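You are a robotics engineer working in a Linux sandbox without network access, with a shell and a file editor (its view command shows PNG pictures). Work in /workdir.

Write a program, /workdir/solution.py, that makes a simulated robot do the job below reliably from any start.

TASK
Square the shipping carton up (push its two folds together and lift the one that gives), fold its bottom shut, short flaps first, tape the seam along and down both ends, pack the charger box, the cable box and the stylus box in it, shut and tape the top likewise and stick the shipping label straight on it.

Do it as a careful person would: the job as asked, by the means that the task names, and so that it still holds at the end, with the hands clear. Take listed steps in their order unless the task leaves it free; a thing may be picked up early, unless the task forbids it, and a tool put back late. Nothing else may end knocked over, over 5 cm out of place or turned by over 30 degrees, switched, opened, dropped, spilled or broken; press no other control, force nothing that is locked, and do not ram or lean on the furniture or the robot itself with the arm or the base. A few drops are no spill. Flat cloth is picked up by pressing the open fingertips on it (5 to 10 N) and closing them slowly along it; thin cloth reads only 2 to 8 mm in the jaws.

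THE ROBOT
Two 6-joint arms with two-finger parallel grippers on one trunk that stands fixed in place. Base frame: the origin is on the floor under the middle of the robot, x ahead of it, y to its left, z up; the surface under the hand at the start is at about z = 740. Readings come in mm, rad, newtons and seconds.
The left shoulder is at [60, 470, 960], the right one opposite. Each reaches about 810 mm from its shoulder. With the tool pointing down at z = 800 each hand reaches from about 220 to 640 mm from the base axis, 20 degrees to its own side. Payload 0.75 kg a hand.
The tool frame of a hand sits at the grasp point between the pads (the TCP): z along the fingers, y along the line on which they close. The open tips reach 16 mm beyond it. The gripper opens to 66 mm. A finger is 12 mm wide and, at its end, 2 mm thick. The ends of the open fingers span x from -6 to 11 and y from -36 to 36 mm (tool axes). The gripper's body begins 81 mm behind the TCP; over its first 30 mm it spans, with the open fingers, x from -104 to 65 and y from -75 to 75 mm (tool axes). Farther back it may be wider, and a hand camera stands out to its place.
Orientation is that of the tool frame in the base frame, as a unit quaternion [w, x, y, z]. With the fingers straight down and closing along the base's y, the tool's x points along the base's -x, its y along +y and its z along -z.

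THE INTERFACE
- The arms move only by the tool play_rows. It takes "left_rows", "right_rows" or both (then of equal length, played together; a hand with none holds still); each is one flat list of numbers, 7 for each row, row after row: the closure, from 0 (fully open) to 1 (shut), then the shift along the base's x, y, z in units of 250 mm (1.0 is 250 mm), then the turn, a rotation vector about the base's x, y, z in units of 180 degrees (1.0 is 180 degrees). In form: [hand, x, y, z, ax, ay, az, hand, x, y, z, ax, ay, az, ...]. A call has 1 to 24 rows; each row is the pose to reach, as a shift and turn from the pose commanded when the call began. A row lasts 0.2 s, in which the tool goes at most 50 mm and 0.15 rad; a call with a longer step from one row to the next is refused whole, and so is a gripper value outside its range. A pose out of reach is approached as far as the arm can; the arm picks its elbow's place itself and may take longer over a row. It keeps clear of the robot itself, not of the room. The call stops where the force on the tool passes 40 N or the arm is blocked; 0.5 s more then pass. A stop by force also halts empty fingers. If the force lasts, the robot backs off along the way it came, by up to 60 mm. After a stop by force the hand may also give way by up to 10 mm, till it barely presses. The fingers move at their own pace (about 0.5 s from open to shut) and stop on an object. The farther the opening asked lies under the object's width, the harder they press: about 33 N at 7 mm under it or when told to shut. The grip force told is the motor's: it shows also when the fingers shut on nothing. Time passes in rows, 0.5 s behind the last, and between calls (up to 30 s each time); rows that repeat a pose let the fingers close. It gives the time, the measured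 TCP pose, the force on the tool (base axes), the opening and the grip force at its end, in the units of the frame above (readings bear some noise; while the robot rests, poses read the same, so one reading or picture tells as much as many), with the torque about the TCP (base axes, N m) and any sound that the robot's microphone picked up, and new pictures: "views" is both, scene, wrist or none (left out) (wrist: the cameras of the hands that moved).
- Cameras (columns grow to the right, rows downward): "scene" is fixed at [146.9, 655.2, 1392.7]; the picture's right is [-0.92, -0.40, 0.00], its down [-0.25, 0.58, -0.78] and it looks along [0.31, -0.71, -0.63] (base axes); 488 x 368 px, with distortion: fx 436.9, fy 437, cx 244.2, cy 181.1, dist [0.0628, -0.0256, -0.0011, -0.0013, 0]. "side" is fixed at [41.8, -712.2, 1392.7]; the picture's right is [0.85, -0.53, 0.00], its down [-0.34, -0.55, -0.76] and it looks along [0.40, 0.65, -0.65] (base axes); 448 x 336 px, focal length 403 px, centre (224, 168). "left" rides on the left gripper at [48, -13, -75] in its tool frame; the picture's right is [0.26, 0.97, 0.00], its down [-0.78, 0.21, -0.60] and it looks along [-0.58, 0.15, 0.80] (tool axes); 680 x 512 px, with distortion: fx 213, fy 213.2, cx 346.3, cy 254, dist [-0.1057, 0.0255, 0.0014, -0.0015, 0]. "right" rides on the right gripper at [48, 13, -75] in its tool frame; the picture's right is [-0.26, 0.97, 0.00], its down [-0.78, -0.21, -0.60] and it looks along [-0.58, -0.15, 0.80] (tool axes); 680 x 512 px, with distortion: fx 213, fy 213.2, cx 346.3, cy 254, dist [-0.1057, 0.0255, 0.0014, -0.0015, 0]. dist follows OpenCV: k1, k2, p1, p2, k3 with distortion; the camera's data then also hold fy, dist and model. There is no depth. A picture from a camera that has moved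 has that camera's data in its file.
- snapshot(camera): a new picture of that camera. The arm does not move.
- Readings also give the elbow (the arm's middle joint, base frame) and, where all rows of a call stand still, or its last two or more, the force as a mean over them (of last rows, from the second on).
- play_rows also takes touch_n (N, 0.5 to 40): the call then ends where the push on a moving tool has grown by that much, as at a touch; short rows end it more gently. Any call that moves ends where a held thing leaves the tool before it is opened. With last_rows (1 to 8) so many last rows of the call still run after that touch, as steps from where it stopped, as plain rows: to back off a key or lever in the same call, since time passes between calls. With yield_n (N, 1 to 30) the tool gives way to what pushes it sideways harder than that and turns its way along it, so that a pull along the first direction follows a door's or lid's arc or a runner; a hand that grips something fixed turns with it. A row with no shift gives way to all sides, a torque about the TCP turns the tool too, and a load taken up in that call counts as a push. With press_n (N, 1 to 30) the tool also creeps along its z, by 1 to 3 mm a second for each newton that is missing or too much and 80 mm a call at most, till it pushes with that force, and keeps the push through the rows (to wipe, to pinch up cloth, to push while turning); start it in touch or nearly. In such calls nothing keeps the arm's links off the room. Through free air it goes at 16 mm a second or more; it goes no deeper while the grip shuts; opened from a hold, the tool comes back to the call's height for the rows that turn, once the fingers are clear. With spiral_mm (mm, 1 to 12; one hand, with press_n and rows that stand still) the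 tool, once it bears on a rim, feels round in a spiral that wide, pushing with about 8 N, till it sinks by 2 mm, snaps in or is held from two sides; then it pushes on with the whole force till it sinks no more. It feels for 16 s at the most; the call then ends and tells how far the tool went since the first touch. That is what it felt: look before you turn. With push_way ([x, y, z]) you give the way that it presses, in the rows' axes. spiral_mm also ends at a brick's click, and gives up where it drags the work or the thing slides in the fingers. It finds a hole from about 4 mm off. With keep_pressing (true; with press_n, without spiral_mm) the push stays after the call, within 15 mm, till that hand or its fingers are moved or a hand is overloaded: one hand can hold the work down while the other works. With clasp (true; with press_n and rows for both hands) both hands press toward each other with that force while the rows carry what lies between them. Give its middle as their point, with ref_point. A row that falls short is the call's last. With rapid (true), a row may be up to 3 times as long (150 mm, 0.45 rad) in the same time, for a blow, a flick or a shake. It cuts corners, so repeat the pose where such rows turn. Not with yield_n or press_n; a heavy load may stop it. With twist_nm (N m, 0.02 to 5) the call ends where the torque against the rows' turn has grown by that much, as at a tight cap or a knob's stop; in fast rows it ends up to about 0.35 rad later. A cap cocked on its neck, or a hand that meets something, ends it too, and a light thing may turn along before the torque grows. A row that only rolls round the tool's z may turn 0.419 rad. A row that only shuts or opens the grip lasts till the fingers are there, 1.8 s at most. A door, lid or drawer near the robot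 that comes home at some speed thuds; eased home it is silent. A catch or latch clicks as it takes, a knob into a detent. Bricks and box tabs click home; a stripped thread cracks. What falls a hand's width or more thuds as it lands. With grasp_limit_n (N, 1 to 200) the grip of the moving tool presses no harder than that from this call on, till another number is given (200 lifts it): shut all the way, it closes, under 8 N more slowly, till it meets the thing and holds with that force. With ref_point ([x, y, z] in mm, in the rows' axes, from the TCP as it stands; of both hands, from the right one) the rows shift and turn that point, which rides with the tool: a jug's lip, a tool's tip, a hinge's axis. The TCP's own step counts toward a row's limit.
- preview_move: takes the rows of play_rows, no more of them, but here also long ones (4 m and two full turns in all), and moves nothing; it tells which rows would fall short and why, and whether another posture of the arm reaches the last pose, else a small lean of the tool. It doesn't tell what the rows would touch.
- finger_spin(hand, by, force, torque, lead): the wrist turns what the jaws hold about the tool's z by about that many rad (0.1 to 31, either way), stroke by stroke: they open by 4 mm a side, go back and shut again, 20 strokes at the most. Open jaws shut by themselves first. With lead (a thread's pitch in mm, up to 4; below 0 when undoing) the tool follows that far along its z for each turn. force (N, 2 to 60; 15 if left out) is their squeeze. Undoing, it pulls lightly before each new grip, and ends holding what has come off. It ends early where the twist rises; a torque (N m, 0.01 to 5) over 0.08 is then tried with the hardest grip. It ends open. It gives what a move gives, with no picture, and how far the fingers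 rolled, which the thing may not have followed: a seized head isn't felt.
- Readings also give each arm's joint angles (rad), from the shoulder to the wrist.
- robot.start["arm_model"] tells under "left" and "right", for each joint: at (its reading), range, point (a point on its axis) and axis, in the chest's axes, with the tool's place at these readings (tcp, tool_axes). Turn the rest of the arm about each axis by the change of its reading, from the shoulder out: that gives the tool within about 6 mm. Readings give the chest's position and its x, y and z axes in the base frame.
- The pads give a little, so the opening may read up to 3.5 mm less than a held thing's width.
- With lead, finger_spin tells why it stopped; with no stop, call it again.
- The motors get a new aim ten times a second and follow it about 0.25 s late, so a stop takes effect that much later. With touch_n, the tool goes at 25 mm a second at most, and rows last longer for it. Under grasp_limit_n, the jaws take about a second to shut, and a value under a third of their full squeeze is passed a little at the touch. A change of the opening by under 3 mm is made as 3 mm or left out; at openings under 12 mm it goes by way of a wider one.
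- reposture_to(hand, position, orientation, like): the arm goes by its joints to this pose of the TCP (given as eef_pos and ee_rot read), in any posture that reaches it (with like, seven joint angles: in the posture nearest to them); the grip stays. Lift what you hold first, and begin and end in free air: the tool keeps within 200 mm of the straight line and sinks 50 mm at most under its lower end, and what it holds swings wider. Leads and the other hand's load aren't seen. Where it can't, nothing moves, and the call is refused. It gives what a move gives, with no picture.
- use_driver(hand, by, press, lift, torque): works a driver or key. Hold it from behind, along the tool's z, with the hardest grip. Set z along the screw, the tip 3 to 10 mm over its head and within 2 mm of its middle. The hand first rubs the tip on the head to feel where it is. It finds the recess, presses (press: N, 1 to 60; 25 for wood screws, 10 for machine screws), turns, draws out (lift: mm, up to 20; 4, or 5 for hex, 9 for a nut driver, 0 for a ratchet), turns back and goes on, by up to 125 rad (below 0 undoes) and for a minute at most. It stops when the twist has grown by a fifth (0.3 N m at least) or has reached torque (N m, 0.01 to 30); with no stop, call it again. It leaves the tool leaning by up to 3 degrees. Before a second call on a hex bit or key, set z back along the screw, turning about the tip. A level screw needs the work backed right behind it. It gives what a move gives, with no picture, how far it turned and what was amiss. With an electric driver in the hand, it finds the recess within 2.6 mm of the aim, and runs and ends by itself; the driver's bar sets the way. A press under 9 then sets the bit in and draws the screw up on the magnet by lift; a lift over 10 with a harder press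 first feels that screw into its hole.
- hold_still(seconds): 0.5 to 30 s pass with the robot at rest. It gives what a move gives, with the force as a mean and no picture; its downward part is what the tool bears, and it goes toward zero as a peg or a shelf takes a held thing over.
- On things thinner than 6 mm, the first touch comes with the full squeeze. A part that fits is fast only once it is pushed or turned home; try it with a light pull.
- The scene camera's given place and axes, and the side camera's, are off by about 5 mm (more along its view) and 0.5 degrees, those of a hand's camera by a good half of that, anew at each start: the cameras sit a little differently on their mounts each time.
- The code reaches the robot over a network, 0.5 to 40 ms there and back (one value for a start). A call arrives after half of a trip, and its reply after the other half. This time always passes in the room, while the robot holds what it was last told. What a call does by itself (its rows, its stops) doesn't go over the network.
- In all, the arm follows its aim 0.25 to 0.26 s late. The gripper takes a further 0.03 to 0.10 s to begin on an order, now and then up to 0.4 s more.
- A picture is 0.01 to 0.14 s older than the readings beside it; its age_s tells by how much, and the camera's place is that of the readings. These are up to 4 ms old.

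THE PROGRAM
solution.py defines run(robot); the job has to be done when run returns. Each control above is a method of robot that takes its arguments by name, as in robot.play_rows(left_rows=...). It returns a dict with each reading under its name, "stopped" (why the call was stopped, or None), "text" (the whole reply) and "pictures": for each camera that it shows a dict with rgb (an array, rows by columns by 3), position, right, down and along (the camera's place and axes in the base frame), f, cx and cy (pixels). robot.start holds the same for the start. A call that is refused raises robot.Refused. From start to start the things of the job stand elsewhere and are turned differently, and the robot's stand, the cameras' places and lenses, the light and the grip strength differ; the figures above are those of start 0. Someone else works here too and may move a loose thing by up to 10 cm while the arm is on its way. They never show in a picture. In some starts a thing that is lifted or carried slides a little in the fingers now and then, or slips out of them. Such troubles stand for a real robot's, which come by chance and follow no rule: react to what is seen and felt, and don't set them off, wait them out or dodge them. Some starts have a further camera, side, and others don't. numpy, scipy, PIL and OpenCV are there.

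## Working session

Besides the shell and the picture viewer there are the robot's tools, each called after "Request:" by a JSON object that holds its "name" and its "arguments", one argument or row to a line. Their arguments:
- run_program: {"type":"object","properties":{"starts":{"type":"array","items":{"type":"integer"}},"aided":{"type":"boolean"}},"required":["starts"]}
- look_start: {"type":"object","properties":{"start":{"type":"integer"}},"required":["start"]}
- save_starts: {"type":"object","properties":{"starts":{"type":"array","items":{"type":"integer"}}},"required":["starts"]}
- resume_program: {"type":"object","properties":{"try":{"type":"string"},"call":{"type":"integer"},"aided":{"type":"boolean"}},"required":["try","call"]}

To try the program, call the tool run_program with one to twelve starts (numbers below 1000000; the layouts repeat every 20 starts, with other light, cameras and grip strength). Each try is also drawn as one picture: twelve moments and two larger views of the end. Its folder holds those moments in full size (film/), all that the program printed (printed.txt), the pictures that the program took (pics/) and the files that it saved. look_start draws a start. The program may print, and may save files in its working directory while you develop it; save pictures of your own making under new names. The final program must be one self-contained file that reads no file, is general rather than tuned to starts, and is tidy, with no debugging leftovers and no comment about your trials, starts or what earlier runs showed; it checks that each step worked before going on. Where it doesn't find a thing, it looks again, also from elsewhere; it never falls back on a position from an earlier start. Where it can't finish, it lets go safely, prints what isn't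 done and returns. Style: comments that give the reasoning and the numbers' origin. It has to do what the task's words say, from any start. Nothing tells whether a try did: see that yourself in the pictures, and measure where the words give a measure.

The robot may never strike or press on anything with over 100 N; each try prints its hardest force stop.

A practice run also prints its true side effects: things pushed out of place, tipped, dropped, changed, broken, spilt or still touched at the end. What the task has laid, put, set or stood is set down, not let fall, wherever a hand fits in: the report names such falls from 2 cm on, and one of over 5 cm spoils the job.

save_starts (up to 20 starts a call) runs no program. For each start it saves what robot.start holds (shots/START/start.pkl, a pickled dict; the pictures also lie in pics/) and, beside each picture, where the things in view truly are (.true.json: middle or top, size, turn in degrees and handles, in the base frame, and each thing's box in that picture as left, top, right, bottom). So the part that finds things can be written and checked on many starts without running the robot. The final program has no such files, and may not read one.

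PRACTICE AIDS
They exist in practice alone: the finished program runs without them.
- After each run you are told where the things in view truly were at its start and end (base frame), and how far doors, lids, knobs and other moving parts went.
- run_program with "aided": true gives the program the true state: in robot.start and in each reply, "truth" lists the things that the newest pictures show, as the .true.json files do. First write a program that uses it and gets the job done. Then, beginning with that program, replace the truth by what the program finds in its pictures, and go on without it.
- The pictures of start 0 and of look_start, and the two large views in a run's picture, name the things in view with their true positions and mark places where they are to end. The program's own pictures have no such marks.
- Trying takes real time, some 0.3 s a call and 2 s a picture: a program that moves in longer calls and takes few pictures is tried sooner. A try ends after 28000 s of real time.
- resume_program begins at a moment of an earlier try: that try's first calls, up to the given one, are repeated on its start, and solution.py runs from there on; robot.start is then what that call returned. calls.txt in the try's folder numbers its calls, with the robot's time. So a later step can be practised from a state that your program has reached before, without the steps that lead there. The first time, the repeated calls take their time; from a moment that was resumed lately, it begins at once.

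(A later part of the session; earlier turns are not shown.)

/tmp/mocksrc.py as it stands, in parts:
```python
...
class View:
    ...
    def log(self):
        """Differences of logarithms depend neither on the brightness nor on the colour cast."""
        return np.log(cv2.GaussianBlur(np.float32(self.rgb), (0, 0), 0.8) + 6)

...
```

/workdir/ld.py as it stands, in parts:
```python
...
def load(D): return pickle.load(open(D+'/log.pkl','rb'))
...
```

```bash
cd /workdir && grep -n "== 7" -A150 runs/102_start64/out.txt | cut -c1-210
```

```text
226:== 7 packing
227-   carton share 0.82
228-#548 sight_carton [ 389. -204.  792.] y13 err [   2    4    0    0    0 -179] skew 2 (3) [-23   0 -18  12] ([-20  11 -24   0])
229-   carry left stylus box (-45, 1) 25 merits 2 11 [280.   0.]
230-   stylus box share 0.71
231-#553 sight_box err 5 3 1.2 (160, 32, 22)
232-   stylus box share 0.42
233-#556 sight_box err 64 70 88.1 (160, 32, 22)
234-   inside stylus box 117.0
235-   stylus box share 0.46
236-#580 find_box err -1 -1 0.8 (160, 32, 22)
237-   carton share 0.82
238-#585 sight_carton [ 389. -205.  792.] y13 err [   2    4    0    0    0 -179] skew 2 (3) [-23   0 -18  12] ([-20  11 -24   0])
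239-   approach left 42 of 64 gap 27 [0.3 0.4 2.  0.6 1.1 0.8]
240-  #592 SLID stylus box [324.0, 257.0, 751.0] -5.0 -> [288.0, 255.0, 751.0] -5.0 since 591
241-   stylus box share 0.81
242-#594 sight_box err 3 2 -0.1 (160, 32, 22)
243-   carton share 0.84
244-#600 sight_carton [ 389. -204.  792.] y13 err [  2   4   0   0   0 179] skew 3 (3) [-23   0 -18  12] ([-20  11 -24   0])
245-   approach left 38 of 64 gap 15 [0.6 0.3 2.1 0.2 1.  0.5]
246-  #607 SLID stylus box [288.0, 255.0, 751.0] -5.0 -> [329.0, 254.0, 751.0] -5.0 since 606
247-   stylus box share 0.65
248-#609 sight_box err 3 3 0.4 (160, 32, 22)
249-   carton share 0.84
250-#615 sight_carton [ 389. -204.  792.] y13 err [  2   4   0   0   0 179] skew 3 (3) [-23   0 -18  11] ([-20  11 -24   0])
251-   carry left stylus box (-20, -1) 25 merits 5 13 [280.   0.]
252-   stylus box share 0.64
253-#619 sight_box err 3 4 0.4 (160, 32, 22)
254-   stylus box share 0.68
255-#621 sight_box err 3 3 0.1 (160, 32, 22)
256-   carton share 0.82
257-#638 sight_carton [ 389. -204.  792.] y13 err [  2   4   0   0   0 179] skew 2 (3) [-23   0 -18  12] ([-20  11 -24   0])
258-   carry right stylus box (0, -1) 0 merits 14 5 [ 364. -210.]
259-   stylus box share 0.65
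260-#642 sight_box err 1 1 0.3 (160, 32, 22)
261-   stylus box share 0.79
262-#644 sight_box err -4 2 0.3 (160, 32, 22)
263-   inside stylus box 4968.0
264-#657 find_box err -2 -5 0.8 (160, 32, 22)
265-   carton share 0.84
266-#662 sight_carton [ 389. -199.  792.] y13 err [   2    5    0    0    0 -179] skew 2 (3) [-22   0 -18  11] ([-20  11 -24  -2])
267-   carry left cable box (10, -1) 0 merits 5 14 [280.   0.]
268-   cable box share 0.89
269-#666 sight_box err 2 -2 -0.3 (96, 45, 24)
270-   cable box share 0.81
271-#671 sight_box err 2 -2 0.0 (96, 45, 24)
272-   carton share 0.82
273-#688 sight_carton [ 389. -199.  792.] y14 err [   2    5    0    0    0 -179] skew 2 (3) [-22  -1 -18  12] ([-20  11 -24  -2])
274-   carry right cable box (0, 1) 0 merits 14 5 [ 414. -193.]
275-   cable box share 0.86
276-#692 sight_box err -1 -1 0.6 (96, 45, 24)
277-   cable box share 0.75
278-#697 sight_box err -0 -2 0.3 (96, 45, 24)
279-   inside cable box 3915.0
280-#711 find_box err 0 -2 0.6 (96, 45, 24)
281-   carton share 0.81
282-#716 sight_carton [ 388. -193.  792.] y14 err [   2    5    0    0    0 -179] skew 2 (3) [-22  -1 -18  11] ([-20  11 -24  -2])
283-   carry left charger box (0, 1) 0 merits 15 15 [280.   0.]
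284-   charger box share 0.28
285-#720 sight_box err -6 13 -87.3 (80, 52, 36)
286-   inside charger box 558.0
287-   charger box share 0.77
288-#743 find_box err -1 0 1.0 (52, 36, 80)
289-   carton share 0.81
290-#748 sight_carton [ 388. -194.  792.] y14 err [  2   5   0   0   0 179] skew 3 (3) [-22  -1 -19  12] ([-20  11 -24  -2])
291-   carry left charger box (0, -1) 0 merits 15 15 [280.   0.]
292-   charger box share 0.91
293-#752 sight_box err -2 1 -0.1 (52, 36, 80)
294-   charger box share 0.91
295-#757 sight_box err -3 2 -0.5 (52, 36, 80)
296-   carton share 0.83
297-#774 sight_carton [ 388. -193.  792.] y14 err [   2    5    0    0    0 -179] skew 2 (3) [-22  -1 -19  11] ([-20  11 -24  -2])
298-   carry right charger box (0, -1) 0 merits 14 15 [ 388. -193.]
299-   charger box share 0.85
300-#778 sight_box err 1 2 -82.6 (52, 36, 80)
301-   charger box share 0.74
302-#780 sight_box err 2 1 -82.2 (52, 36, 80)
303-   inside charger box 3348.0
304-#792 find_box err -3 -3 0.8 (52, 36, 80)
305-   carton share 0.77
306-#798 sight_carton [ 388. -195.  792.] y14 err [   2    4    0    0    0 -179] skew 2 (3) [-22   0 -18  12] ([-20  11 -24  -2])
307-   cpu 23 t 1365 saved at 798
308-== 8 folding the top shut
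309-   approach left 1 of 4 gap 91 [1.  0.5 1.5 0.6 0.4 0.9]
310-   approach right 0 of 4 gap 92 [ 0.2  0.2  1.8  0.5  1.3 -0.3]
311-#807 pushed l e[ 5  1 12] F[ 4 -4  7] r e[3 1 4] F[4 0 6] C [ 386 -201  792] [   0    0 -166] skew 3 [[-20, 99, -24, 99], [90, 90, 90, 90]] mf9
312-   carton share 0.83
313-#815 sight_carton [ 387. -198.  792.] y14 err [   2    3    0    0    0 -179] skew 2 (3) [-22  56 -18  56] ([-20  55 -24  56])
314-   approach right 2 of 4 gap 61 [0.8 0.4 1.4 0.1 1.3 0.5]
315-#819 down l e[2 3 0] F[ 4 -2 -2] r e[3 0 5] F[ -8 -12   5] C [ 385 -197  792] [   0    0 -166] skew 3 [[-20, 55, -24, 132], [90, 90, 90, 90]] mf9
316-#820 pinched l e[2 3 0] F[ 3 -2 -1] r e[1 6 4] F[-2 -2  5] C [ 382 -191  792] [   0    0 -167] skew 3 [[-20, 55, -24, 148], [90, 90, 90, 90]] mf9
317-   carton share 0.79
318-#829 sight_carton [ 384. -188.  792.] y13 err [   2    3    0    0    0 -179] skew 2 (3) [-22  90 -18  55] ([-20  55 -24  93])
319-   approach right 5 of 6 gap 88 [ 0.3  0.8  1.   0.8  1.7 -1.4]
320-  #835 SLID shipping carton [309.0, -212.0, 792.0] 104.0 -> [310.0, -230.0, 792.0] 100.0 since 834
321-   carton share 0.81
322-#844 sight_carton [ 386. -214.  792.] y9 err [   2    3    0    0    0 -179] skew 2 (3) [-20  89 -18  56] ([-20  55 -22  91])
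323-   approach right 1 of 4 gap 61 [ 0.4  0.1  1.8 -0.   1.2  0.2]
324-#851 down l e[0 5 1] F[ 5 -2  1] r e[0 1 4] F[3 4 7] C [ 384 -217  792] [   0    0 -171] skew 3 [[-20, 137, -22, 91], [90, 90, 90, 90]] mf9
325-  #852 STOP stopped in row 1 (right hand): the held thing left the tool; the commanded pose is now the measured one
326-#852 pinched l e[0 0 0] F[-5  1 -5] r e[0 0 0] F[3 2 2] C [ 387 -229  792] [   0    0 -171] skew 3 [[-20, 149, -22, 91], [90, 90, 90, 90]] mf9
327-   carton share 0.82
328-#861 sight_carton [ 389. -226.  792.] y10 err [   2    3    0    0    0 -179] skew 2 (3) [-20  90 -18  91] ([-20  92 -22  91])
329-   approach left 0 of 16 gap 23 [ 1.5  0.9  0.9 -0.8  0.8  1.2]
330-   approach right 1 of 36 gap 56 [ 0.3  0.8  1.   0.8  1.5 -0.1]
331-#871 half l e[-4 -4  4] F[-2 -2  4] r e[ 5 -1  6] F[21  4 -1] C [ 380 -233  792] [   0    0 -173] skew 3 [[-7, 92, 25, 91], [90, 90, 90, 90]] mf9
332-   lags [0.8 5.8] {'right': array([-5.3,  1.1, -5.8]), 'left': array([ 4.4,  4.4, -3.8])}
333-#872 led l e[-10  -7   3] F[  0 -24  -7] r e[ 5 -2  8] F[20  4  0] C [ 375 -234  792] [   0    0 -174] skew 3 [[-4, 92, 28, 91], [90, 90, 90, 90]] mf9
334-#874 pushed l e[-6 -2  0] F[-4 14  1] r e[ 2  1 18] F[-1 -6 25] C [ 375 -233  792] [   0    0 -175] skew 3 [[-6, 92, 80, 91], [90, 90, 90, 90]] mf9
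335-#878 half l e[-14  -8   6] F[-9 17  4] r e[ 0 -1  1] F[16  6 -6] C [ 381 -233  793] [  -1    0 -176] skew 3 [[20, 92, 46, 91], [90, 90, 90, 90]] mf9
336-   lags [ 9.8 -0.8] {'left': array([13.6,  7.7, -5.9]), 'right': array([-0.4,  0.7, -0.6])}
337-#879 led l e[-23 -13   8] F[ -2 -24  -1] r e[ 1 -1  1] F[ 9  3 -4] C [ 382 -232  792] [   0    0 -176] skew 3 [[26, 92, 46, 91], [90, 90, 90, 90]] mf9
338-#881 pushed l e[-5 -9 29] F[  1 -14  12] r e[ 1 -2  2] F[-1  0 -4] C [ 382 -233  792] [   0    0 -176] skew 3 [[83, 90, 46, 91], [90, 90, 90, 90]] mf9
339-   carton share 0.80
340-#890 sight_carton [ 384. -230.  792.] y5 err [   1    3    0    0    0 -179] skew 2 (3) [46 90 46 89] ([47 90 46 90])
341-   cpu 5 t 1546 saved at 890
342-== 9 taping the top
343-   carton share 0.79
344-#896 sight_carton [ 384. -230.  792.] y5 err [   1    3    0    0    0 -179] skew 2 (3) [45 90 46 89] ([47 90 46 90])
345-   gaps [-145 -135 -125 -115 -105  -95  -85  -75  -65  -55  -45  -35  -25  -15   -5    5   15   25   35   45   55   65   75   85   95  105  115  125  135  145]
346-   approach right 0 of 2 gap 81 [-0.5  0.1  2.2 -0.   0.9 -0.6]
347-   gun share 0.78
348-#902 sight_gun err 3 1 0.2
349-   gun share 0.87
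350-#907 sight_gun err 2 1 0.3
351-   hold share 0.79
352-#918 sight_hold lean 38.6 (39.0) handle [ 9. -1. 14.] roller err [1. 2. 4.]
353-   carton share 0.81
354-#923 sight_carton [ 384. -232.  792.] y4 err [  2   1   0   0   0 179] skew 3 (3) [45 89 47 90] ([47 90 46 90])
355-   approach left 1 of 4 gap 58 [1.  0.8 1.  0.7 0.6 2.2]
356-#930 (20, 45, 36) roller [  3. -13.  36.] phi -35 lean 1 play -0 e [ 0. -1. -8.] C [ 382. -233.] -175 
357-   hold share 0.79
358-#932 sight_hold lean 38.6 (38.2) handle [ 9. -1. 14.] roller err [ 2.  2. -1.]
359-#932 ('steer', 20, 30, 36) roller [  1. -18.  25.] phi -35 lean 0 play -1 e [-0.  1. -5.] C [ 382. -233.] -175 
360-   hold share 0.80
361-#934 sight_hold lean 38.8 (39.0) handle [ 9. -1. 14.] roller err [ 2. -1.  1.]
362-#934 ('steer', 20, 30, 36) roller [  4. -18.  25.] phi -36 lean 1 play 0 e [ -0.   1. -11.] C [ 382. -233.] -175 
363-   hold share 0.79
364-#936 sight_hold lean 38.7 (38.8) handle [ 9. -1. 14.] roller err [2. 1. 1.]
365-#936 ('steer', 20, 30, 36) roller [  2. -15.  29.] phi -35 lean 1 play -0 e [  1.  -0. -11.] C [ 382. -233.] -175 
366-   hold share 0.79
367-#938 sight_hold lean 38.7 (38.9) handle [ 9. -1. 14.] roller err [2. 0. 2.]
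368-#938 ('steer', 20, 30, 36) roller [  3. -15.  31.] phi -35 lean 1 play -0 e [  1.  -1. -10.] C [ 382. -233.] -175 
369-#939 (20, -4, 36) roller [ -9. -44.  22.] phi -43 lean -1 play 4 e [ 4.  1. 10.] C [ 382. -233.] -175 
370-#940 (-109, -4, 10) roller [-9. 63. 19.] phi -21 lean -2 play 7 e [ 1.  6. 17.] C [ 382. -233.] -175 
371-   hold share 0.73
372-#941 sight_hold lean 39.1 (39.2) handle [ 9. -1. 13.] roller err [1. 2. 2.]
373-#942 (-115, -4, 10) roller [-10.  98.  17.] phi -14 lean -2 play 6 e [ 2.  5. 20.] C [ 382. -233.] -175 
374-#944 (-139, 4, 78) roller [  6. 152. -26.] phi -70 lean 0 play -1 e [-2.  2. -3.] C [ 382. -233.] -175 
375-   hold share 0.73
376-#946 sight_hold lean 39.3 (38.3) handle [ 9. -1. 14.] roller err [3. 1. 0.]
```

```bash
cd /workdir && cat src/80_tape.py; cat src/60_boxes.py
```

```text
# ----------------------------------------------------------------- the taping
# The gun's frame, as it lies: origin in the middle of its outline, x toward the roller, z up.

ROLLER, HANDLE = vec(142, -50, 0), vec(-73, -17.5, 0)
GUN_BALLS = np.array([(38, 10, 0, 60), (143, -47, -12, 14), (143, -47, 12, 14), (100, -20, 0, 30),
                      (-140, -17, 0, 20), (-110, -17, 0, 20), (-80, -17, 0, 20)], float)
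TOP, END = RIM[FAR] + BOARD / 2, LONG / 2 + BOARD
# The gun can turn about the line between the fingertips. The arm reaches the whole track with the gun
# upright and the fingers leaning 40 to 60 degrees from it.
LEAN = 50
OVERLAP = 20        # mm beyond the seam's middle at which a strip begins


def raised(gun, elevation, lean, roll=0, grip=HANDLE):
    """The tool at the handle of a gun that is raised about its roller's end."""
    return gun @ tipped(at(turn(EY, elevation, (150, 0, -29)), grip), 0, 90 - lean, roll, CONTACT)


def lean_of(hold):
    return np.degrees(np.arctan2(hold[0, 0], hold[2, 0]))


def leaning(lean):
    """The gun in the tool's frame."""
    return inv(raised(np.eye(4), 90, lean)) @ turn(EY, 90, (150, 0, -29))


def set_hold(job, hold):
    job.hold = hold
    job.rig.arms["right"].load = np.c_[at(hold, GUN_BALLS[:, :3]), GUN_BALLS[:, 3]]


def hanging_place(job):
    return vec(job.site[0, 3] - 10, -520, TABLE + 310)


def lifting_runs(job):
    """Down to the handle and up about the roller's end, so that a gun that slips falls back to its place.
    One that lies on its back is taken with the hand turned round, which comes to the same hold once it hangs."""
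    roll = 180 * (job.gun[2, 2] < 0)
    gun = job.gun @ turn(EX, roll, HANDLE)
    runs = [[moved(raised(gun, elevation, lean * elevation, roll), z * EZ)
             for elevation, z in ((0, 90), (0, 28), (0, 0), (20, 0), (40, 0), (60, 0), (60, 100))] for lean in (0.4, 0.1)]
    # Where a fall has left it pointing out of reach, the handle is drawn up toward the shoulder and the roller trails.
    hold = runs[0][2]
    return runs + [runs[0][:3] + [moved(hold, 80 * EZ), pose(hanging_place(job), hold[:3, :3])]]


def gun_astray(job):
    return "gun" not in job.rig.things or np.any(np.array(gap(job.gun, job.gun_place)) > (25, 0.25))


def take_gun(job):
    """Grip the handle from above and lift it; the gun turns in the fingers till it hangs."""
    rig, skip, fallen = job.rig, ("gun", "table"), gun_astray(job)
    rig.grip({"right": 66 if fallen else 50}, grasp_limit_n=FIRM)
    if fallen:
        seek_gun(job)
    for _ in range(5):
        runs = lifting_runs(job)
        k = rig.approach("right", runs[:2] if rig.best("right", runs[:2], skip)[2] > -5 else runs, skip, -5)
        if sight_gun(job):
            # The second look comes at the last moment, with the fingertips just over the handle.
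            rig.move({"right": lifting_runs(job)[k][1]})
            rig.settle("right")
            if sight_gun(job):
                break
        if not fallen:
            # Someone else has moved it, so that is its place now.
            job.gun_place = job.gun
    else:
        raise Failed("the tape gun does not lie still")
    run = lifting_runs(job)[k]
    rig.move({"right": run[2]}, 60)
    rig.settle("right")
    rig.grip({"right": 0})
    del rig.things["gun"]
    set_hold(job, leaning(0))
    rig.move({"right": run[3:]})
    hang(job)


def hang(job):
    """Tilt the hand and ease the grip by stages, so that the gun sinks toward plumb without swinging through.
    At 10 N it stops some 10 degrees short; at 7 N it would slide."""
    rig, wanted = job.rig, LEAN - 8 * job.carton.turned
    tilt = wanted + 7
    for _ in range(6):
        tool = tipped(hanging_place(job), 0, 90 - tilt, 0, CONTACT)
        rig.travel("right", rig.arms["right"].solve(tool, False))
        for limit in (22, 15, 10.5, FIRM):
            rig.grip({"right": 0}, rest=2, grasp_limit_n=limit)
        set_hold(job, leaning(tilt - 10))
        sight_hold(job)
        lack = wanted - lean_of(job.hold)
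        if abs(lack) < 10:
            return
        tilt = np.clip(tilt + 0.7 * lack, 20, 80)
    raise Failed("the tape gun does not hang right")


def return_gun(job):
    """The roller's end touches down first, and the table turns the gun in the fingers. From 83 degrees on it would
    tip over backward, so it comes down at 66, and the hand keeps its lean till the touch is sure."""
    rig, lean = job.rig, min(lean_of(job.hold) + 24, 78)
    grip = HANDLE + EX * (at(inv(job.hold), CONTACT) - HANDLE)
    run = [raised(job.gun_place, *step, 0, grip) for step in ((66, lean), (54, lean), (42, 48), (28, 28), (15, 12), (5, 3), (0, 0))]
    run.insert(0, moved(run[0], 50 * EZ))
    rig.move({"right": [tipped((job.site[0, 3] + 10, -500, TABLE + 330), 0, 90 - LEAN, 0, CONTACT), run[0]]})
    rig.settle("right")
    rig.move({"right": run[1:]}, 70)
    rig.grip({"right": 50})
    rig.arms["right"].load = NO_LOAD
    job.put_gun(job.gun_place)
    rig.move({"right": moved(run[-1], 90 * EZ)})
    sight_gun(job)


def tidy_gun(job):
    if gun_astray(job):
        take_gun(job)
        return_gun(job)
    if gun_astray(job):
        raise Failed("the tape gun is not at its place")


def track(job, y, z, tilt):
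    """The tool pose that has the roller's axle over the seam at y, z above the top; the tape trails to the left.
    At tilt 0 the gun is upright; more leans its handle to the right."""
    return (job.carton.frame @ shift(0, y, TOP + z) @ turn(EX, tilt) @ pose(rot=np.column_stack([-EZ, EY, EX]))
            @ pose(-ROLLER) @ inv(job.hold))


def roller_at(job):
    return at(inv(job.carton.frame) @ job.rig.arms["right"].tool @ job.hold, ROLLER) - TOP * EZ


def heard(job, sound):
    return sound in (job.rig.reply.get("heard") or "")


def roll(job, steps, speed=45):
    """Go through (y, z, tilt) steps; True if tape was heard coming off the roll."""
    job.rig.move({"right": [track(job, *step) for step in steps]}, speed)
    watch_gun(job, steps[-1])
    return heard(job, "rip")


def steer(job, y, z, tilt):
    """Bring the roller, free of the carton, to a place: the gun has play in the fingers and the tape pulls.
    Gives what has to be added to the command."""
    extra = np.zeros(3)
    for _ in range(4):
        job.rig.move({"right": moved(track(job, y, z, tilt), job.carton.frame[:3, :3] @ extra)}, 80)
        sight_hold(job)
        watch_gun(job, ('steer', y, z, tilt))
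        lack = vec(0, y, z) - roller_at(job)
        if np.abs(lack).max() < 4:
            break
        extra += job.carton.frame[:3, :3].T @ (job.rig.arms["right"].goal[:3, 3] - job.rig.arms["right"].tool[:3, 3]) - extra
    return extra


def hold_flaps(job):
    """The left hand's open fingertips press both long flaps shut, near the left end."""
    rig = job.rig
    runs = [[job.carton.frame @ tipped((0, 80, TOP + z), -90, dip, roll_) for z in (75, 0)]
            for dip in (40, 45) for roll_ in (0, 180)]
    rig.grip({"left": 66})
    shut = runs[rig.approach("left", runs, ("carton", "flaps"))][1]
    # The wrist is soft: 22 mm of overlap make about 10 N.
    rig.move({"left": moved(shut, -22 * EZ)}, 60)
    job.carton.flaps[UPPER_FLAPS, [NEAR, FAR]] = 90
    job.set_carton(job.carton)


def along_top(job, start, tilt):
    """The tape's drag keeps the roller some 30 mm behind the hand, so the last stretch goes by sight."""
    roll(job, np.linspace((start, -4, tilt), (-END + 4, -4, 10), 4)[1:])
    sight_hold(job)
    roll(job, [(-END - 2, -4, 10)])


def down_right_end(job):
    right = job.rig.arms["right"]
    roll(job, [(-END - 10, 18, 15), *np.linspace((-END - 24, 14, 25), (-END - 26, 4, 78), 7)], 80)
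    _, dy, dz = steer(job, -END - 21, -4, 78)
    # The gun's play gives first. The tape takes hold once the wall keeps the hand itself back by some 5 mm.
    for depth in (2, 6, 10, 14):
        roll(job, [(-END + depth + dy, -4 + dz, 78)])
        if (right.goal - right.tool)[:3, 3] @ job.carton.frame[:3, 1] > 5:
            break
    roll(job, [(-END + depth + 2 + dy, -50 + dz, 78)])
    # The tape parts when the gun is tipped and drawn away.
    for away in (130, 170, 210):
        roll(job, [(-END - away, -45, 40)], 70)
        if heard(job, "snap"):
            break
    roll(job, [(-END - 110, 60, 20)], 100)


def lay_strip(job):
    """One strip from beyond the middle to the right end and down it, while the left hand holds flaps and carton."""
    park(job.rig, "left")
    take_gun(job)
    # The gun hides much, so the earlier sighting may have to do.
    with contextlib.suppress(Failed):
        sight_carton(job, ["left"])
    hold_flaps(job)
    roll(job, [(-END - 60, 90, 25), (OVERLAP, 45, 36)], 120)
    steer(job, OVERLAP, 30, 36)
    roll(job, [(OVERLAP, -4, 36)])
    along_top(job, OVERLAP, 36)
    down_right_end(job)
    job.carton.taped, job.carton.flaps[UPPER_FLAPS] = True, 90
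    let_go(job)
    return_gun(job)


def spinning_runs(way, side, hand):
    """Runs in which a shut fingertip pushes a wall, off its middle, while the carton turns through these frames.
    The left hand can't follow its corner to the far side, so its tip slides to the wall's middle on the way."""
    lever, steps = np.sign(yaw_of(inv(way[0]) @ way[-1])) * (SPAN[side] / 2 - 16), []
    for frame, out, up in [(way[0], 14, 50), (way[0], 14, 0), *((f, 0, 0) for f in way), (way[-1], 14, 0), (way[-1], 14, 50)]:
        wall = Carton(frame).wall(side)
        # Along the robot's x the hands stand steeper, to keep clear of its platform and of the leaflet.
        across = np.clip(wrap(yaw_of(wall) + 90 * SIDE[hand]) / 90, 0, 1)
        heading, dip = (-85 + 43 * across, 42 + 13 * across) if hand == "left" else (90 + 50 * across, 60 + 26 * across)
        y = 15 + (lever - 15) * across if hand == "left" and lever < 0 else lever
        steps.append((at(wall, (BOARD / 2 + 2 + out, y, RIM[side] - 14 + up)), heading, dip))
    return [[tipped(*step, roll_, (2, 0, 14)) for step in steps] for roll_ in (0, 90, -90, 180)]


def spin_by(job, angle):
    """Turn the shut carton with a fingertip of each hand, on opposite walls. The tips slide, so they can shift it only
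    square to these walls; but that direction turns with it, and so its middle is steered back to the site as well."""
    rig, carton = job.rig, job.carton
    facing = [yaw_of(carton.wall(side)) % 360 for side in range(4)]
    side = np.argmin(np.abs(np.subtract(facing, 165 if angle < 0 else 100)))
    # The left hand's wall may come to face left, but not away from the robot.
    angle = max(angle, 95 - facing[side]) if angle < 0 else angle
    yaws = np.linspace(0, angle, 10)
    normals = np.array([(carton.wall(side) @ turn(EZ, yaw))[:3, 0] for yaw in yaws]) * np.sqrt(abs(angle) / 90)
    gain = np.linalg.solve(normals.T @ normals + np.eye(3), (job.site - carton.frame)[:3, 3] * (1, 1, 0))
    shifts = np.cumsum(normals * (normals @ gain)[:, None], 0)
    way = [moved(carton.frame @ turn(EZ, yaw), d - shifts[0]) for yaw, d in zip(yaws, shifts)]
    rig.grip({"left": 0, "right": 0})
    runs = {hand: spinning_runs(way, (side + 2 * k) % 4, hand) for k, hand in enumerate(HANDS)}
    runs = {hand: options[rig.approach(hand, options, ("carton", "flaps", "arm"))] for hand, options in runs.items()}
    rig.move({hand: run[1] for hand, run in runs.items()})
    rig.settle(*HANDS)
    job.expect(carton.moved_to(way[-1]))
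    rig.move({hand: run[2:-2] for hand, run in runs.items()}, 60); cs(job.carton,'spun',job.carton.turned)
    rig.move({hand: run[-2:] for hand, run in runs.items()})


def tape(job):
    """The arm can press the roller only on the right end wall. So two strips are laid, which overlap in the middle,
    and the carton is turned round between them. This goes on till the pictures show no gap."""
    for _ in range(12):
        gaps = tape_gaps(job, sight_carton(job)); print('   gaps', gaps)
        carton = job.carton
        if len(gaps) and gaps.min() > 0 and abs(yaw_of(inv(job.site) @ carton.frame)) < 30:
            carton.frame, carton.flaps, gaps = carton.frame @ turn(EZ, 180), np.roll(carton.flaps, 2, 1), -gaps
        # The hands reach round it clockwise only, and a few degrees back.
        lack = wrap(yaw_of(inv(carton.frame) @ job.site) + 150) - 150
        if carton.taped and abs(lack) > 7:
            if "gun" in job.rig.things and clearance(np.c_[carton.frame[None, :3, 3], 145], job.rig.things["gun"]) < 0:
                tidy_gun(job)
            spin_by(job, lack)
        elif len(gaps):
            lay_strip(job)
        else:
            # The work can go on even if a gun that has fallen can't be put back.
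            return work_at(job, "putting the tape gun back", tidy_gun, 3)
    raise Failed("the tape has gaps")


# ------------------------------------------------------------------ the boxes

CONTACT = (2, 0, 12)        # the fingers toe in, so they hold at this point of the tool frame
GENTLE, FIRM = 12, 200      # grip limits in N: for the light boxes, and none


def grasp_on(box, tilt, side):
    """The tool in the box's frame: from above across its width, the tips 13 mm down its sides."""
    return shift(0, 0, box.size[2] / 2 - 9) @ turn(EY, tilt) @ aim((0, 0, 0), -EZ, side * EY) @ pose(-vec(*CONTACT))


def holds_at(job, hand, box, frames, height=70, askew=(0,)):
    """For each grasp how well the hand can take the box, or leave it, at one of these frames: {(tilt, side):
    (merit, joint angles above it, the frame, the opening)}. Jaws that close askew turn the box their way."""
    rig, found = job.rig, {}
    for tilt, side, frame, yaw in itertools.product((0, 10, -10, 20, -20, 30, -30, 45, -45), (1, -1), frames, askew):
        frame, opening = frame @ turn(EZ, yaw), min(box.size[1] + 16 + abs(yaw), 66)
        tool = frame @ grasp_on(box, tilt, side)
        merit, q, room = rig.rate(hand, [moved(tool, height * EZ), tool], (box.name, "arm"), opening - 9 * (height > 70), 9)
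        merit -= 0.05 * abs(tilt)
        if room > -3 and merit > found.get((tilt, side), (-np.inf,))[0]:
            found[tilt, side] = merit, q, frame, opening
    return found


def pickups(job, hand, box):
    return holds_at(job, hand, box, [box.frame]) or holds_at(job, hand, box, [box.frame], askew=(25, -25))


def nudge(job, box):
    """Slide a box that no hand can carry 40 mm toward the open middle of the table, with a shut fingertip pressed on
    its top. False if it lies there already, or no hand gets at it."""
    rig, to_middle = job.rig, vec(job.front + 110, 30, box.frame[2, 3]) - box.frame[:3, 3]

    def merit(way):
        balls = np.vstack([box.balls() + np.r_[s * way + z * EZ, 0] for s in (0.5, 1) for z in (0, 60)])
        return min(clearance(balls, rig.blocks((box.name, "table"))), 8) - 0.3 * np.linalg.norm(to_middle - way)

    if np.linalg.norm(to_middle) < 25:
        return False
    way = max((at(turn(EZ, yaw), 40 * EX) for yaw in range(0, 360, 30)), key=merit)
    # Behind the middle the tip does not roll the box over; 7 mm of overlap make about 5 N.
    tip = at(box.frame, (0, 0, box.size[2] / 2 - 7)) - way / 6
    runs = [[tipped(p, heading, dip, roll) for p in (tip + 55 * EZ, tip, tip + way, tip + way + 55 * EZ)]
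            for heading in range(0, 360, 45) for dip in (55, 75) for roll in (0, 90, 180, -90)]
    gap_, hand = max((rig.best(hand, runs, (box.name, "table", "arm"), 0)[2], hand) for hand in HANDS)
    if gap_ < 0:
        return False
    park(rig, HANDS[hand == "left"])
    rig.grip({hand: 0}, grasp_limit_n=FIRM)
    rig.move({hand: runs[rig.approach(hand, runs, (box.name, "table"))][1:]}, 50)
    job.put(box, moved(box.frame, way))
    rig.grip({hand: 66})
    if not sight_box(job, hand, box):
        find_box(job, box)
    return True


def free_spots(job, box, keep_out, near):
    """Places on the table with room for the box and the fingers, those nearest to a point first."""
    blocks = job.rig.blocks((box.name, "table")) + keep_out
    length, width, height = box.size
    balls = np.outer(np.linspace(width - length, length - width, 5) / 2, EX)
    spots = [flat_pose(x, y, yaw, TABLE + height / 2) for x in range(220, 600, 20) for y in range(-160, 440, 20)
             for yaw in (0, 45, 90, 135)]
    for spot in sorted(spots, key=lambda s: np.linalg.norm(s[:2, 3] - near)):
        centres = at(spot, balls)
        if (min(centres[:, 0].min() - job.front, job.left_edge - centres[:, 1].max()) > width / 2 + 10
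                and clearance(np.c_[centres, np.full(5, width / 2 + 18)], blocks) > 0):
            yield spot


def carry(job, hand, box, starts, ends):
    """Take the box and set it down, by the best grasp that both ends allow; False if there is none.
    If the box has moved or gets lost, it is looked for anew."""
    rig, arm = job.rig, job.rig.arms[hand]
    if not starts.keys() & ends.keys():
        return False
    way = max(starts.keys() & ends.keys(), key=lambda k: starts[k][0] + ends[k][0] - 2 * np.abs(starts[k][1] - ends[k][1]).sum())
    (_, above, seen, opening), (_, over, end, _), grasp, planned = starts[way], ends[way], grasp_on(box, *way), box.frame
    print('   carry',hand,box.name,way,round(yaw_of(inv(planned)@seen)),'merits %.0f %.0f'%(starts[way][0],ends[way][0]),end[:2,3].round())
    park(rig, HANDS[hand == "left"])
    rig.grip({hand: 66}, grasp_limit_n=FIRM)
    rig.travel(hand, above)
    # The second look comes at the last moment, with the fingertips just over the box.
    for height in (27, 0):
        seen_again = sight_box(job, hand, box)
        # A camera that sees only one end of the box may misplace it by 20 mm along its length.
        off = inv(planned) @ box.frame
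        if not seen_again or np.any(np.abs([*off[:2, 3], yaw_of(off)]) > (25, 15, 12)):
            return lost(job, hand, box)
        arm.opening = opening
        rig.move({hand: moved(box.frame @ inv(planned) @ seen @ grasp, height * EZ)}, 60, rest=3)
        if height:
            rig.settle(hand)
    rig.grip({hand: 0}, grasp_limit_n=GENTLE)
    del rig.things[box.name]
    arm.load = np.c_[at(inv(grasp) @ inv(box.frame), box.balls()[:, :3]), box.balls()[:, 3]]
    taken = arm.goal
    try:
        rig.move({hand: moved(taken, 70 * EZ)})
        rig.travel(hand, over)
        rig.move({hand: moved(end @ grasp, 25 * EZ)})
        rig.settle(hand)
    except Failed:
        # Empty fingers take a second to shut.
        rig.grip({hand: 0}, rest=6)
        if arm.width > 12:
            rig.travel(hand, above)
            end, over = taken @ inv(grasp), above
    if arm.width < 12:
        job.put(box, box.frame)
        return lost(job, hand, box)
    rig.line({hand: end @ grasp}, 50)
    rig.grip({hand: min(arm.width + 8, 66)}, grasp_limit_n=FIRM)
    arm.load = NO_LOAD
    job.put(box, flat_pose(*end[:2, 3], yaw_of(end), end[2, 3]))
    rig.move({hand: arm.true(over)})
    if job.carton and np.all(np.abs(at(inv(job.carton.frame), end[:3, 3])) < (WIDE / 2, LONG / 2, TOP)):
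        find_box(job, box)
    return True


def lost(job, hand, box):
    arm = job.rig.arms[hand]
    arm.load = NO_LOAD
    job.rig.grip({hand: 66}, grasp_limit_n=FIRM)
    job.rig.move({hand: moved(arm.goal, max(TABLE + 85 - arm.goal[2, 3], 0) * EZ)})
    find_box(job, box)
    return True


def put_aside(job, hand, box, keep_out, near, suits):
    """Carry the box to a free spot near a point that suits what comes next; False if that cannot be done."""
    starts = pickups(job, hand, box)
    spots = itertools.islice(free_spots(job, box, keep_out, near), 250 if starts else 0)
    return any(carry(job, hand, box, starts, holds_at(job, hand, box, [spot, spot @ turn(EZ, 180)])) for spot in spots if suits(spot))


def clear_away(job, keep_out):
    """Move the boxes that lie in the zones of the work to the left part of the table; the right hand brings to the
    middle those that the left one does not reach. Later the carton would bar the way to them."""
    for _ in range(12):
        in_way = [box for box in job.boxes.values() if clearance(box.balls(), keep_out) < 0 or not pickups(job, "left", box)]
        in_way.sort(key=lambda box: -box.frame[1, 3])
        if not (any(put_aside(job, "left", box, keep_out, vec(job.front + 120, 260), lambda spot: True) for box in in_way)
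                or any(put_aside(job, "right", box, [], vec(job.front + 80, 0), lambda spot: holds_at(job, "left", box, [spot]))
                       for box in in_way if not pickups(job, "left", box))
                or any(nudge(job, box) for box in in_way)):
            return


def packed_frames(job, box):
    """Where a box is let go. The stylus and cable boxes lie side by side and the charger box across both, which
    leaves the short flaps room to swing. Off the middle the hand leans, to keep its body between the flaps."""
    floor = job.carton.frame @ shift(0, 0, -RIM[LEFT] + 4 + box.size[2] / 2)
    if box.name == "charger box":
        return [floor @ shift(0, 0, job.boxes["cable box"].size[2]) @ turn(EZ, yaw) for yaw in (0, 180)]
    side = -1 if box.name == "stylus box" else 1
    return [floor @ shift(26 * side, 0, box.size[1] / 2 * np.sin(np.radians(lean)))
            @ turn(EY, -side * lean) @ turn(EZ, yaw) for lean in (8, 13) for yaw in (90, -90)]


def pack(job):
    """Only the right hand reaches into the carton; the left one brings it the boxes that lie too far."""
    for box in job.boxes.values():
        for _ in range(8):
            if box.packed:
                break
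            park(job.rig, "left")
            sight_carton(job, ["right"])
            if astray(job):
                true_up(job)
                continue
            inside = holds_at(job, "right", box, packed_frames(job, box), 200)
            if not (carry(job, "right", box, pickups(job, "right", box), inside) or any(
                    put_aside(job, hand, box, [], vec(job.front + 80, 0),
                              lambda spot: holds_at(job, "right", box, [spot]).keys() & inside.keys()) for hand in HANDS)
                    or nudge(job, box)):
                raise Failed("no hand can bring the %s" % box.name)
        else:
            raise Failed("the %s is not packed" % box.name)
    sight_carton(job)
```

```bash
cd /workdir && sed -n 1,75p runs/102_start64/out.txt | cut -c1-210; cat > /tmp/h.py <<'E'
import sys,pickle
L=pickle.load(open(sys.argv[1]+'/log.pkl','rb')); name=sys.argv[2]; last=None
for d in L:
    if not int(sys.argv[3])<=d['n']<=int(sys.argv[4]): continue
    for t in d.get('truth') or []:
        if t['name']==name:
            s=(t['centre'],t['yaw'],t.get('tilt'))
            if s!=last: print(d['n'],d.get('call'),s,'L',[round(x) for x in d.get('left_eef_pos',[])],d.get('left_opening'),'R',[round(x) for x in d.get('right_eef_pos',[])],d.get('right_opening'),d.get('stopped') or '',d.get('heard') or '')
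            last=s
E
python3 /tmp/h.py runs/102_start64 "charger box" 0 800
```

```text
== 0 finding the things
14 [1.4 2.  1.4 1.6 1.1 1.9 1.8 1.7 1.9 1.2 1.7 0.8 1.9 1.7]
   fixed scene [ 1.2  0.1  0.  -0.4 -0.1 -0.3]
   fixed side [ 0.5  2.7 -0.5  0.2 -0.1  0.1]
   label share 0.73
   gun share 0.84
#68 seek_gun err 4 1 0.4
   stylus box share 0.45
   cable box share 0.85
   charger box share 0.83
#68 survey front 198 left 396 err 3 3 0.3 | err 4 1 0.4 | err 0 3 0.5 | err -3 -1 -0.9 | err 2 -2 -0.3 | err -2 0 0.8
   cpu 17 t 154 saved at 68
== 1 squaring the carton
site [ 385. -212.] flat [ 378.  -247.3] 0.3478685435949872 place [ 360. -270.] 0.3478685435949872 5.170208840927501
   carry left stylus box (0, -1) 0 merits 10 15 [320. 260.]
   stylus box share 0.59
#71 sight_box err -0 1 0.4 (160, 32, 22)
  #72 SLID stylus box [252.0, 113.0, 751.0] -85.0 -> [235.0, 55.0, 751.0] -85.0 since 71
   stylus box share 0.50
#74 sight_box err -77 -58 -5.6 (160, 32, 22)
   stylus box share 0.51
#95 find_box err -3 -1 -0.4 (160, 32, 22)
   carry left stylus box (-30, -1) 25 merits 2 14 [320. 260.]
   stylus box share 0.65
#98 sight_box err -6 1 0.6 (160, 32, 22)
   stylus box share 0.54
#102 sight_box err -6 1 0.1 (160, 32, 22)
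   carry left charger box (10, 1) 0 merits 14 14 [300. 200.]
   charger box share 0.86
#113 sight_box err -3 1 0.7 (80, 52, 36)
   charger box share 0.86
#116 sight_box err -3 1 0.7 (80, 52, 36)
   flat share 0.91
#133 sight_flat err 3 3 0.4
   flat [ 377.8 -246.7] 0.4
   approach right 1 of 4 gap 99 [ 0.6  0.3  1.9 -0.   0.9 -1. ]
  #140 SLID shipping carton [375.0, -175.0, 742.0] -90.0 -> [364.0, -188.0, 742.0] -89.0 since 139
   flat share 0.91
#147 sight_flat err 3 3 0.7
   flat [ 364.5 -264.1] 1.7
   approach left 4 of 16 gap 24 [ 1.   0.7  1.6 -1.8 -0.2  0.1]
   approach right 0 of 2 gap 19 [-0.2  0.2  2.2  0.6  1.  -0.6]
   ready [  -0.8 -202.6    9.3]
#154  l[350 -71 756] e[-1 -8 10] F[-2  5  7] w0 r[ 373 -445  779] e[-1 -1  0] F[ 6 -2 -8] w66 C [ 360 -195  742] y-89 t0 wall 2,2 b:0,0,0?,0 t:0,0,0?,0
   pushed [   8.5 -189.1   13.9] up 0.0 apart 369.4 inward 17
#158  l[355 -74 755] e[ 3 -1 10] F[-8 23 16] w0 r[ 381 -430  783] e[  9 -19   1] F[ 12 -25  -6] w66 C [ 365 -198  742] y-88 t0 wall 3,3 b:0,0,0,0 t:0,0,0?,0
   lifted [   5.8 -176.1   67.6] apart 362.0 inward 10
#160 23 l[356 -73 755] e[ 4  0 10] F[-6 19 14] w0 r[ 378 -420  839] e[  5 -11   3] F[ -1 -10  -5] w66 C [ 366 -199  742] y-89 t0 wall 25,25 b:0,0,0,0 t:0,0,0?,0
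#161 82 l[356 -73 755] e[ 4 -1 10] F[1 5 3] w0 r[ 374 -303  930] e[ 4 -1  5] F[ 3 -3  9] w66 C [ 366 -201  742] y-90 t0 wall 87,87 b:0,0,0,0 t:0,0,0?,0
#162 free l[351 -31 773] e[ 1 -3  4] F[  6 -10  -9] w0 r[ 371 -251  923] e[2 0 2] F[-4 -4 -1] w66 C [ 365 -200  742] y-90 t0 wall 106,106 b:0,0,0,0 t:0,0,0?,0
#167 134 l[ 312  383 1141] e[ 1 -1 27] F[ 6 -3  2] w0 r[ 369 -171  879] e[ 4 -1  3] F[-6 -6  4] w66 C [ 363 -195  742] y-89 t0 wall 135,135 b:0?,0,0,0 t:0,0,0,0
   carton share 0.75
#174 sight_carton [ 364. -205.  818.] y1 err [1 2 0 0 0 1] skew -8 (-9) [ 0  9 22  2] ([ 0  0 22  0])
   cpu 11 t 333 saved at 174
== 2 standing it up
   approach right 5 of 8 gap 8 [ 1.8  0.2  2.6 -1.5  1.3  1.3]
   carton share 0.77
#192 sight_carton [ 386. -210.  866.] y10 err [2 2 0 0 0 0] skew -12 (-12) [ 1 -2  0  3] ([-1  0  0  0])
   cpu 1 t 369 saved at 192
== 3 folding the bottom shut
   approach right 4 of 6 gap 174 [0.2 0.3 1.5 0.8 1.4 1.4]
   approach left 10 of 12 gap 107 [1.1 0.4 1.7 0.5 0.2 1. ]
   carton share 0.78
#211 sight_carton [ 389. -214.  866.] y10 err [2 2 0 0 0 0] skew 2 (2) [2 0 0 3] ([0 0 0 0])
   approach left 1 of 4 gap 146 [1.  0.5 1.2 0.5 0.7 1. ]
   approach right 0 of 4 gap 128 [ 0.1  0.1  1.7  0.5  1.5 -0.1]
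#221 pushed l e[ 6 -1  8] F[ 14 -19   1] r e[-1 -2  1] F[-11  -5   2] C [ 386 -217  866] [ 0  0 10] skew 0 [[0, 100, 0, 99], [0, 0, 2, 0]] mf1
   carton share 0.78
#229 sight_carton [ 388. -216.  866.] y10 err [2 3 0 0 0 0] skew 0 (0) [ 2 56  0 53] ([ 0 55  0 55])
   approach right 1 of 4 gap 135 [ 0.4  0.1  1.6 -0.   1.5  0.2]
#234 down l e[-1  1 -2] F[ 5 -2  1] r e[-2  2  4] F[3 2 8] C [ 386 -221  866] [ 0  0 10] skew -0 [[0, 55, 0, 135], [0, 0, 2, 0]] mf1
#235 pinched l e[-1  1 -2] F[ 6 -2  2] r e[-2 -1  2] F[3 1 9] C [ 386 -229  866] [ 0  0 11] skew -1 [[0, 54, 0, 152], [0, 0, 2, 0]] mf1
   carton share 0.82
#244 sight_carton [ 388. -226.  866.] y11 err [2 3 0 0 0 0] skew -0 (-1) [ 3 55  0 93] ([ 0 54  0 94])
   approach right 2 of 4 gap 135 [0.8 0.3 1.3 0.1 1.5 0.6]
1 play_rows ([357.0, 4.0, 758.0], -106.0, 0) L [277, 86, 1063] 66.1 R [330, -272, 1088] 66.1  
118 play_rows ([358.0, 4.0, 758.0], -106.0, 0) L [358, 7, 779] 50.9 R [307, -380, 1112] 66.1  
119 play_rows ([360.0, 4.0, 825.0], -106.0, 0) L [360, 7, 847] 50.9 R [307, -380, 1112] 66.1  
120 play_rows ([300.0, 199.0, 826.0], 180.0, 0) L [304, 196, 847] 50.9 R [307, -380, 1112] 66.1  
121 play_rows ([300.0, 200.0, 783.0], 180.0, 0) L [304, 198, 804] 50.9 R [307, -380, 1112] 66.1  
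122 play_rows ([299.0, 196.0, 782.0], 180.0, 1) L [303, 194, 803] 50.9 R [307, -380, 1112] 66.1  
123 play_rows ([298.0, 200.0, 784.0], 180.0, 1) L [302, 198, 805] 50.9 R [307, -380, 1112] 66.1  
124 play_rows ([300.0, 196.0, 783.0], -180.0, 1) L [304, 194, 804] 50.9 R [307, -380, 1112] 66.1  
125 play_rows ([298.0, 198.0, 759.0], -180.0, 1) L [302, 196, 779] 50.9 R [307, -380, 1112] 66.1  
126 play_rows ([298.0, 198.0, 758.0], 180.0, 0) L [302, 197, 779] 58.9 R [307, -380, 1112] 66.1  
622 play_rows ([325.0, 196.0, 780.0], 15.0, 90) L [341, 252, 766] 65.7 R [308, -378, 1114] 46.4  
623 play_rows ([325.0, 196.0, 780.0], -143.0, 90) L [341, 252, 764] 33.4 R [308, -378, 1115] 46.4  
625 play_rows ([323.0, 196.0, 780.0], -71.0, 90) L [282, 0, 837] 31.9 R [308, -378, 1116] 46.4  
759 play_rows ([324.0, 196.0, 780.0], 18.0, 90) L [322, 194, 823] 35.3 R [312, -377, 1116] 51.7  
760 play_rows ([326.0, 195.0, 849.0], 32.0, 90) L [324, 192, 892] 35.3 R [312, -377, 1116] 51.7  
761 play_rows ([283.0, -2.0, 854.0], -87.0, 90) L [280, -4, 896] 35.3 R [312, -377, 1116] 51.7  
762 play_rows ([284.0, -4.0, 808.0], -85.0, 90) L [281, -6, 851] 35.3 R [312, -377, 1116] 51.7  
763 play_rows ([279.0, 0.0, 802.0], -86.0, 89) L [277, -2, 844] 35.3 R [312, -377, 1116] 51.7  
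764 play_rows ([281.0, 1.0, 802.0], -95.0, 89) L [278, -2, 845] 35.3 R [312, -377, 1116] 51.7  
765 play_rows ([281.0, -4.0, 814.0], 98.0, 90) L [279, -5, 857] 35.3 R [312, -377, 1117] 51.7  
766 play_rows ([282.0, -5.0, 789.0], 100.0, 91) L [279, -6, 831] 35.3 R [312, -377, 1117] 51.7  
767 play_rows ([281.0, -5.0, 780.0], 90.0, 90) L [279, -7, 831] 43.3 R [312, -377, 1117] 51.7  
768 play_rows ([281.0, -5.0, 780.0], 83.0, 90) L [278, -7, 901] 43.3 R [312, -377, 1117] 51.7  
782 play_rows ([281.0, -6.0, 780.0], -90.0, 90) L [311, 377, 1121] 43.3 R [287, -10, 820] 35.3  
783 play_rows ([282.0, -5.0, 850.0], 0.0, 90) L [311, 377, 1122] 43.3 R [288, -8, 890] 35.3  
784 play_rows ([388.0, -196.0, 1013.0], -77.0, 89) L [311, 377, 1122] 43.3 R [392, -198, 1054] 35.3  
785 play_rows ([387.0, -196.0, 838.0], -41.0, 90) L [311, 377, 1122] 43.3 R [391, -199, 879] 35.3  
786 play_rows ([386.0, -195.0, 838.0], -51.0, 89) L [311, 377, 1122] 43.3 R [390, -198, 879] 35.3  
787 play_rows ([387.0, -198.0, 839.0], 5.0, 90) L [311, 377, 1122] 43.3 R [392, -201, 880] 35.3  
788 play_rows ([389.0, -196.0, 816.0], -1.0, 90) L [311, 377, 1122] 43.3 R [393, -199, 857] 35.3  
789 play_rows ([386.0, -197.0, 811.0], -167.0, 90) L [311, 377, 1122] 43.3 R [393, -199, 857] 43.3  
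```

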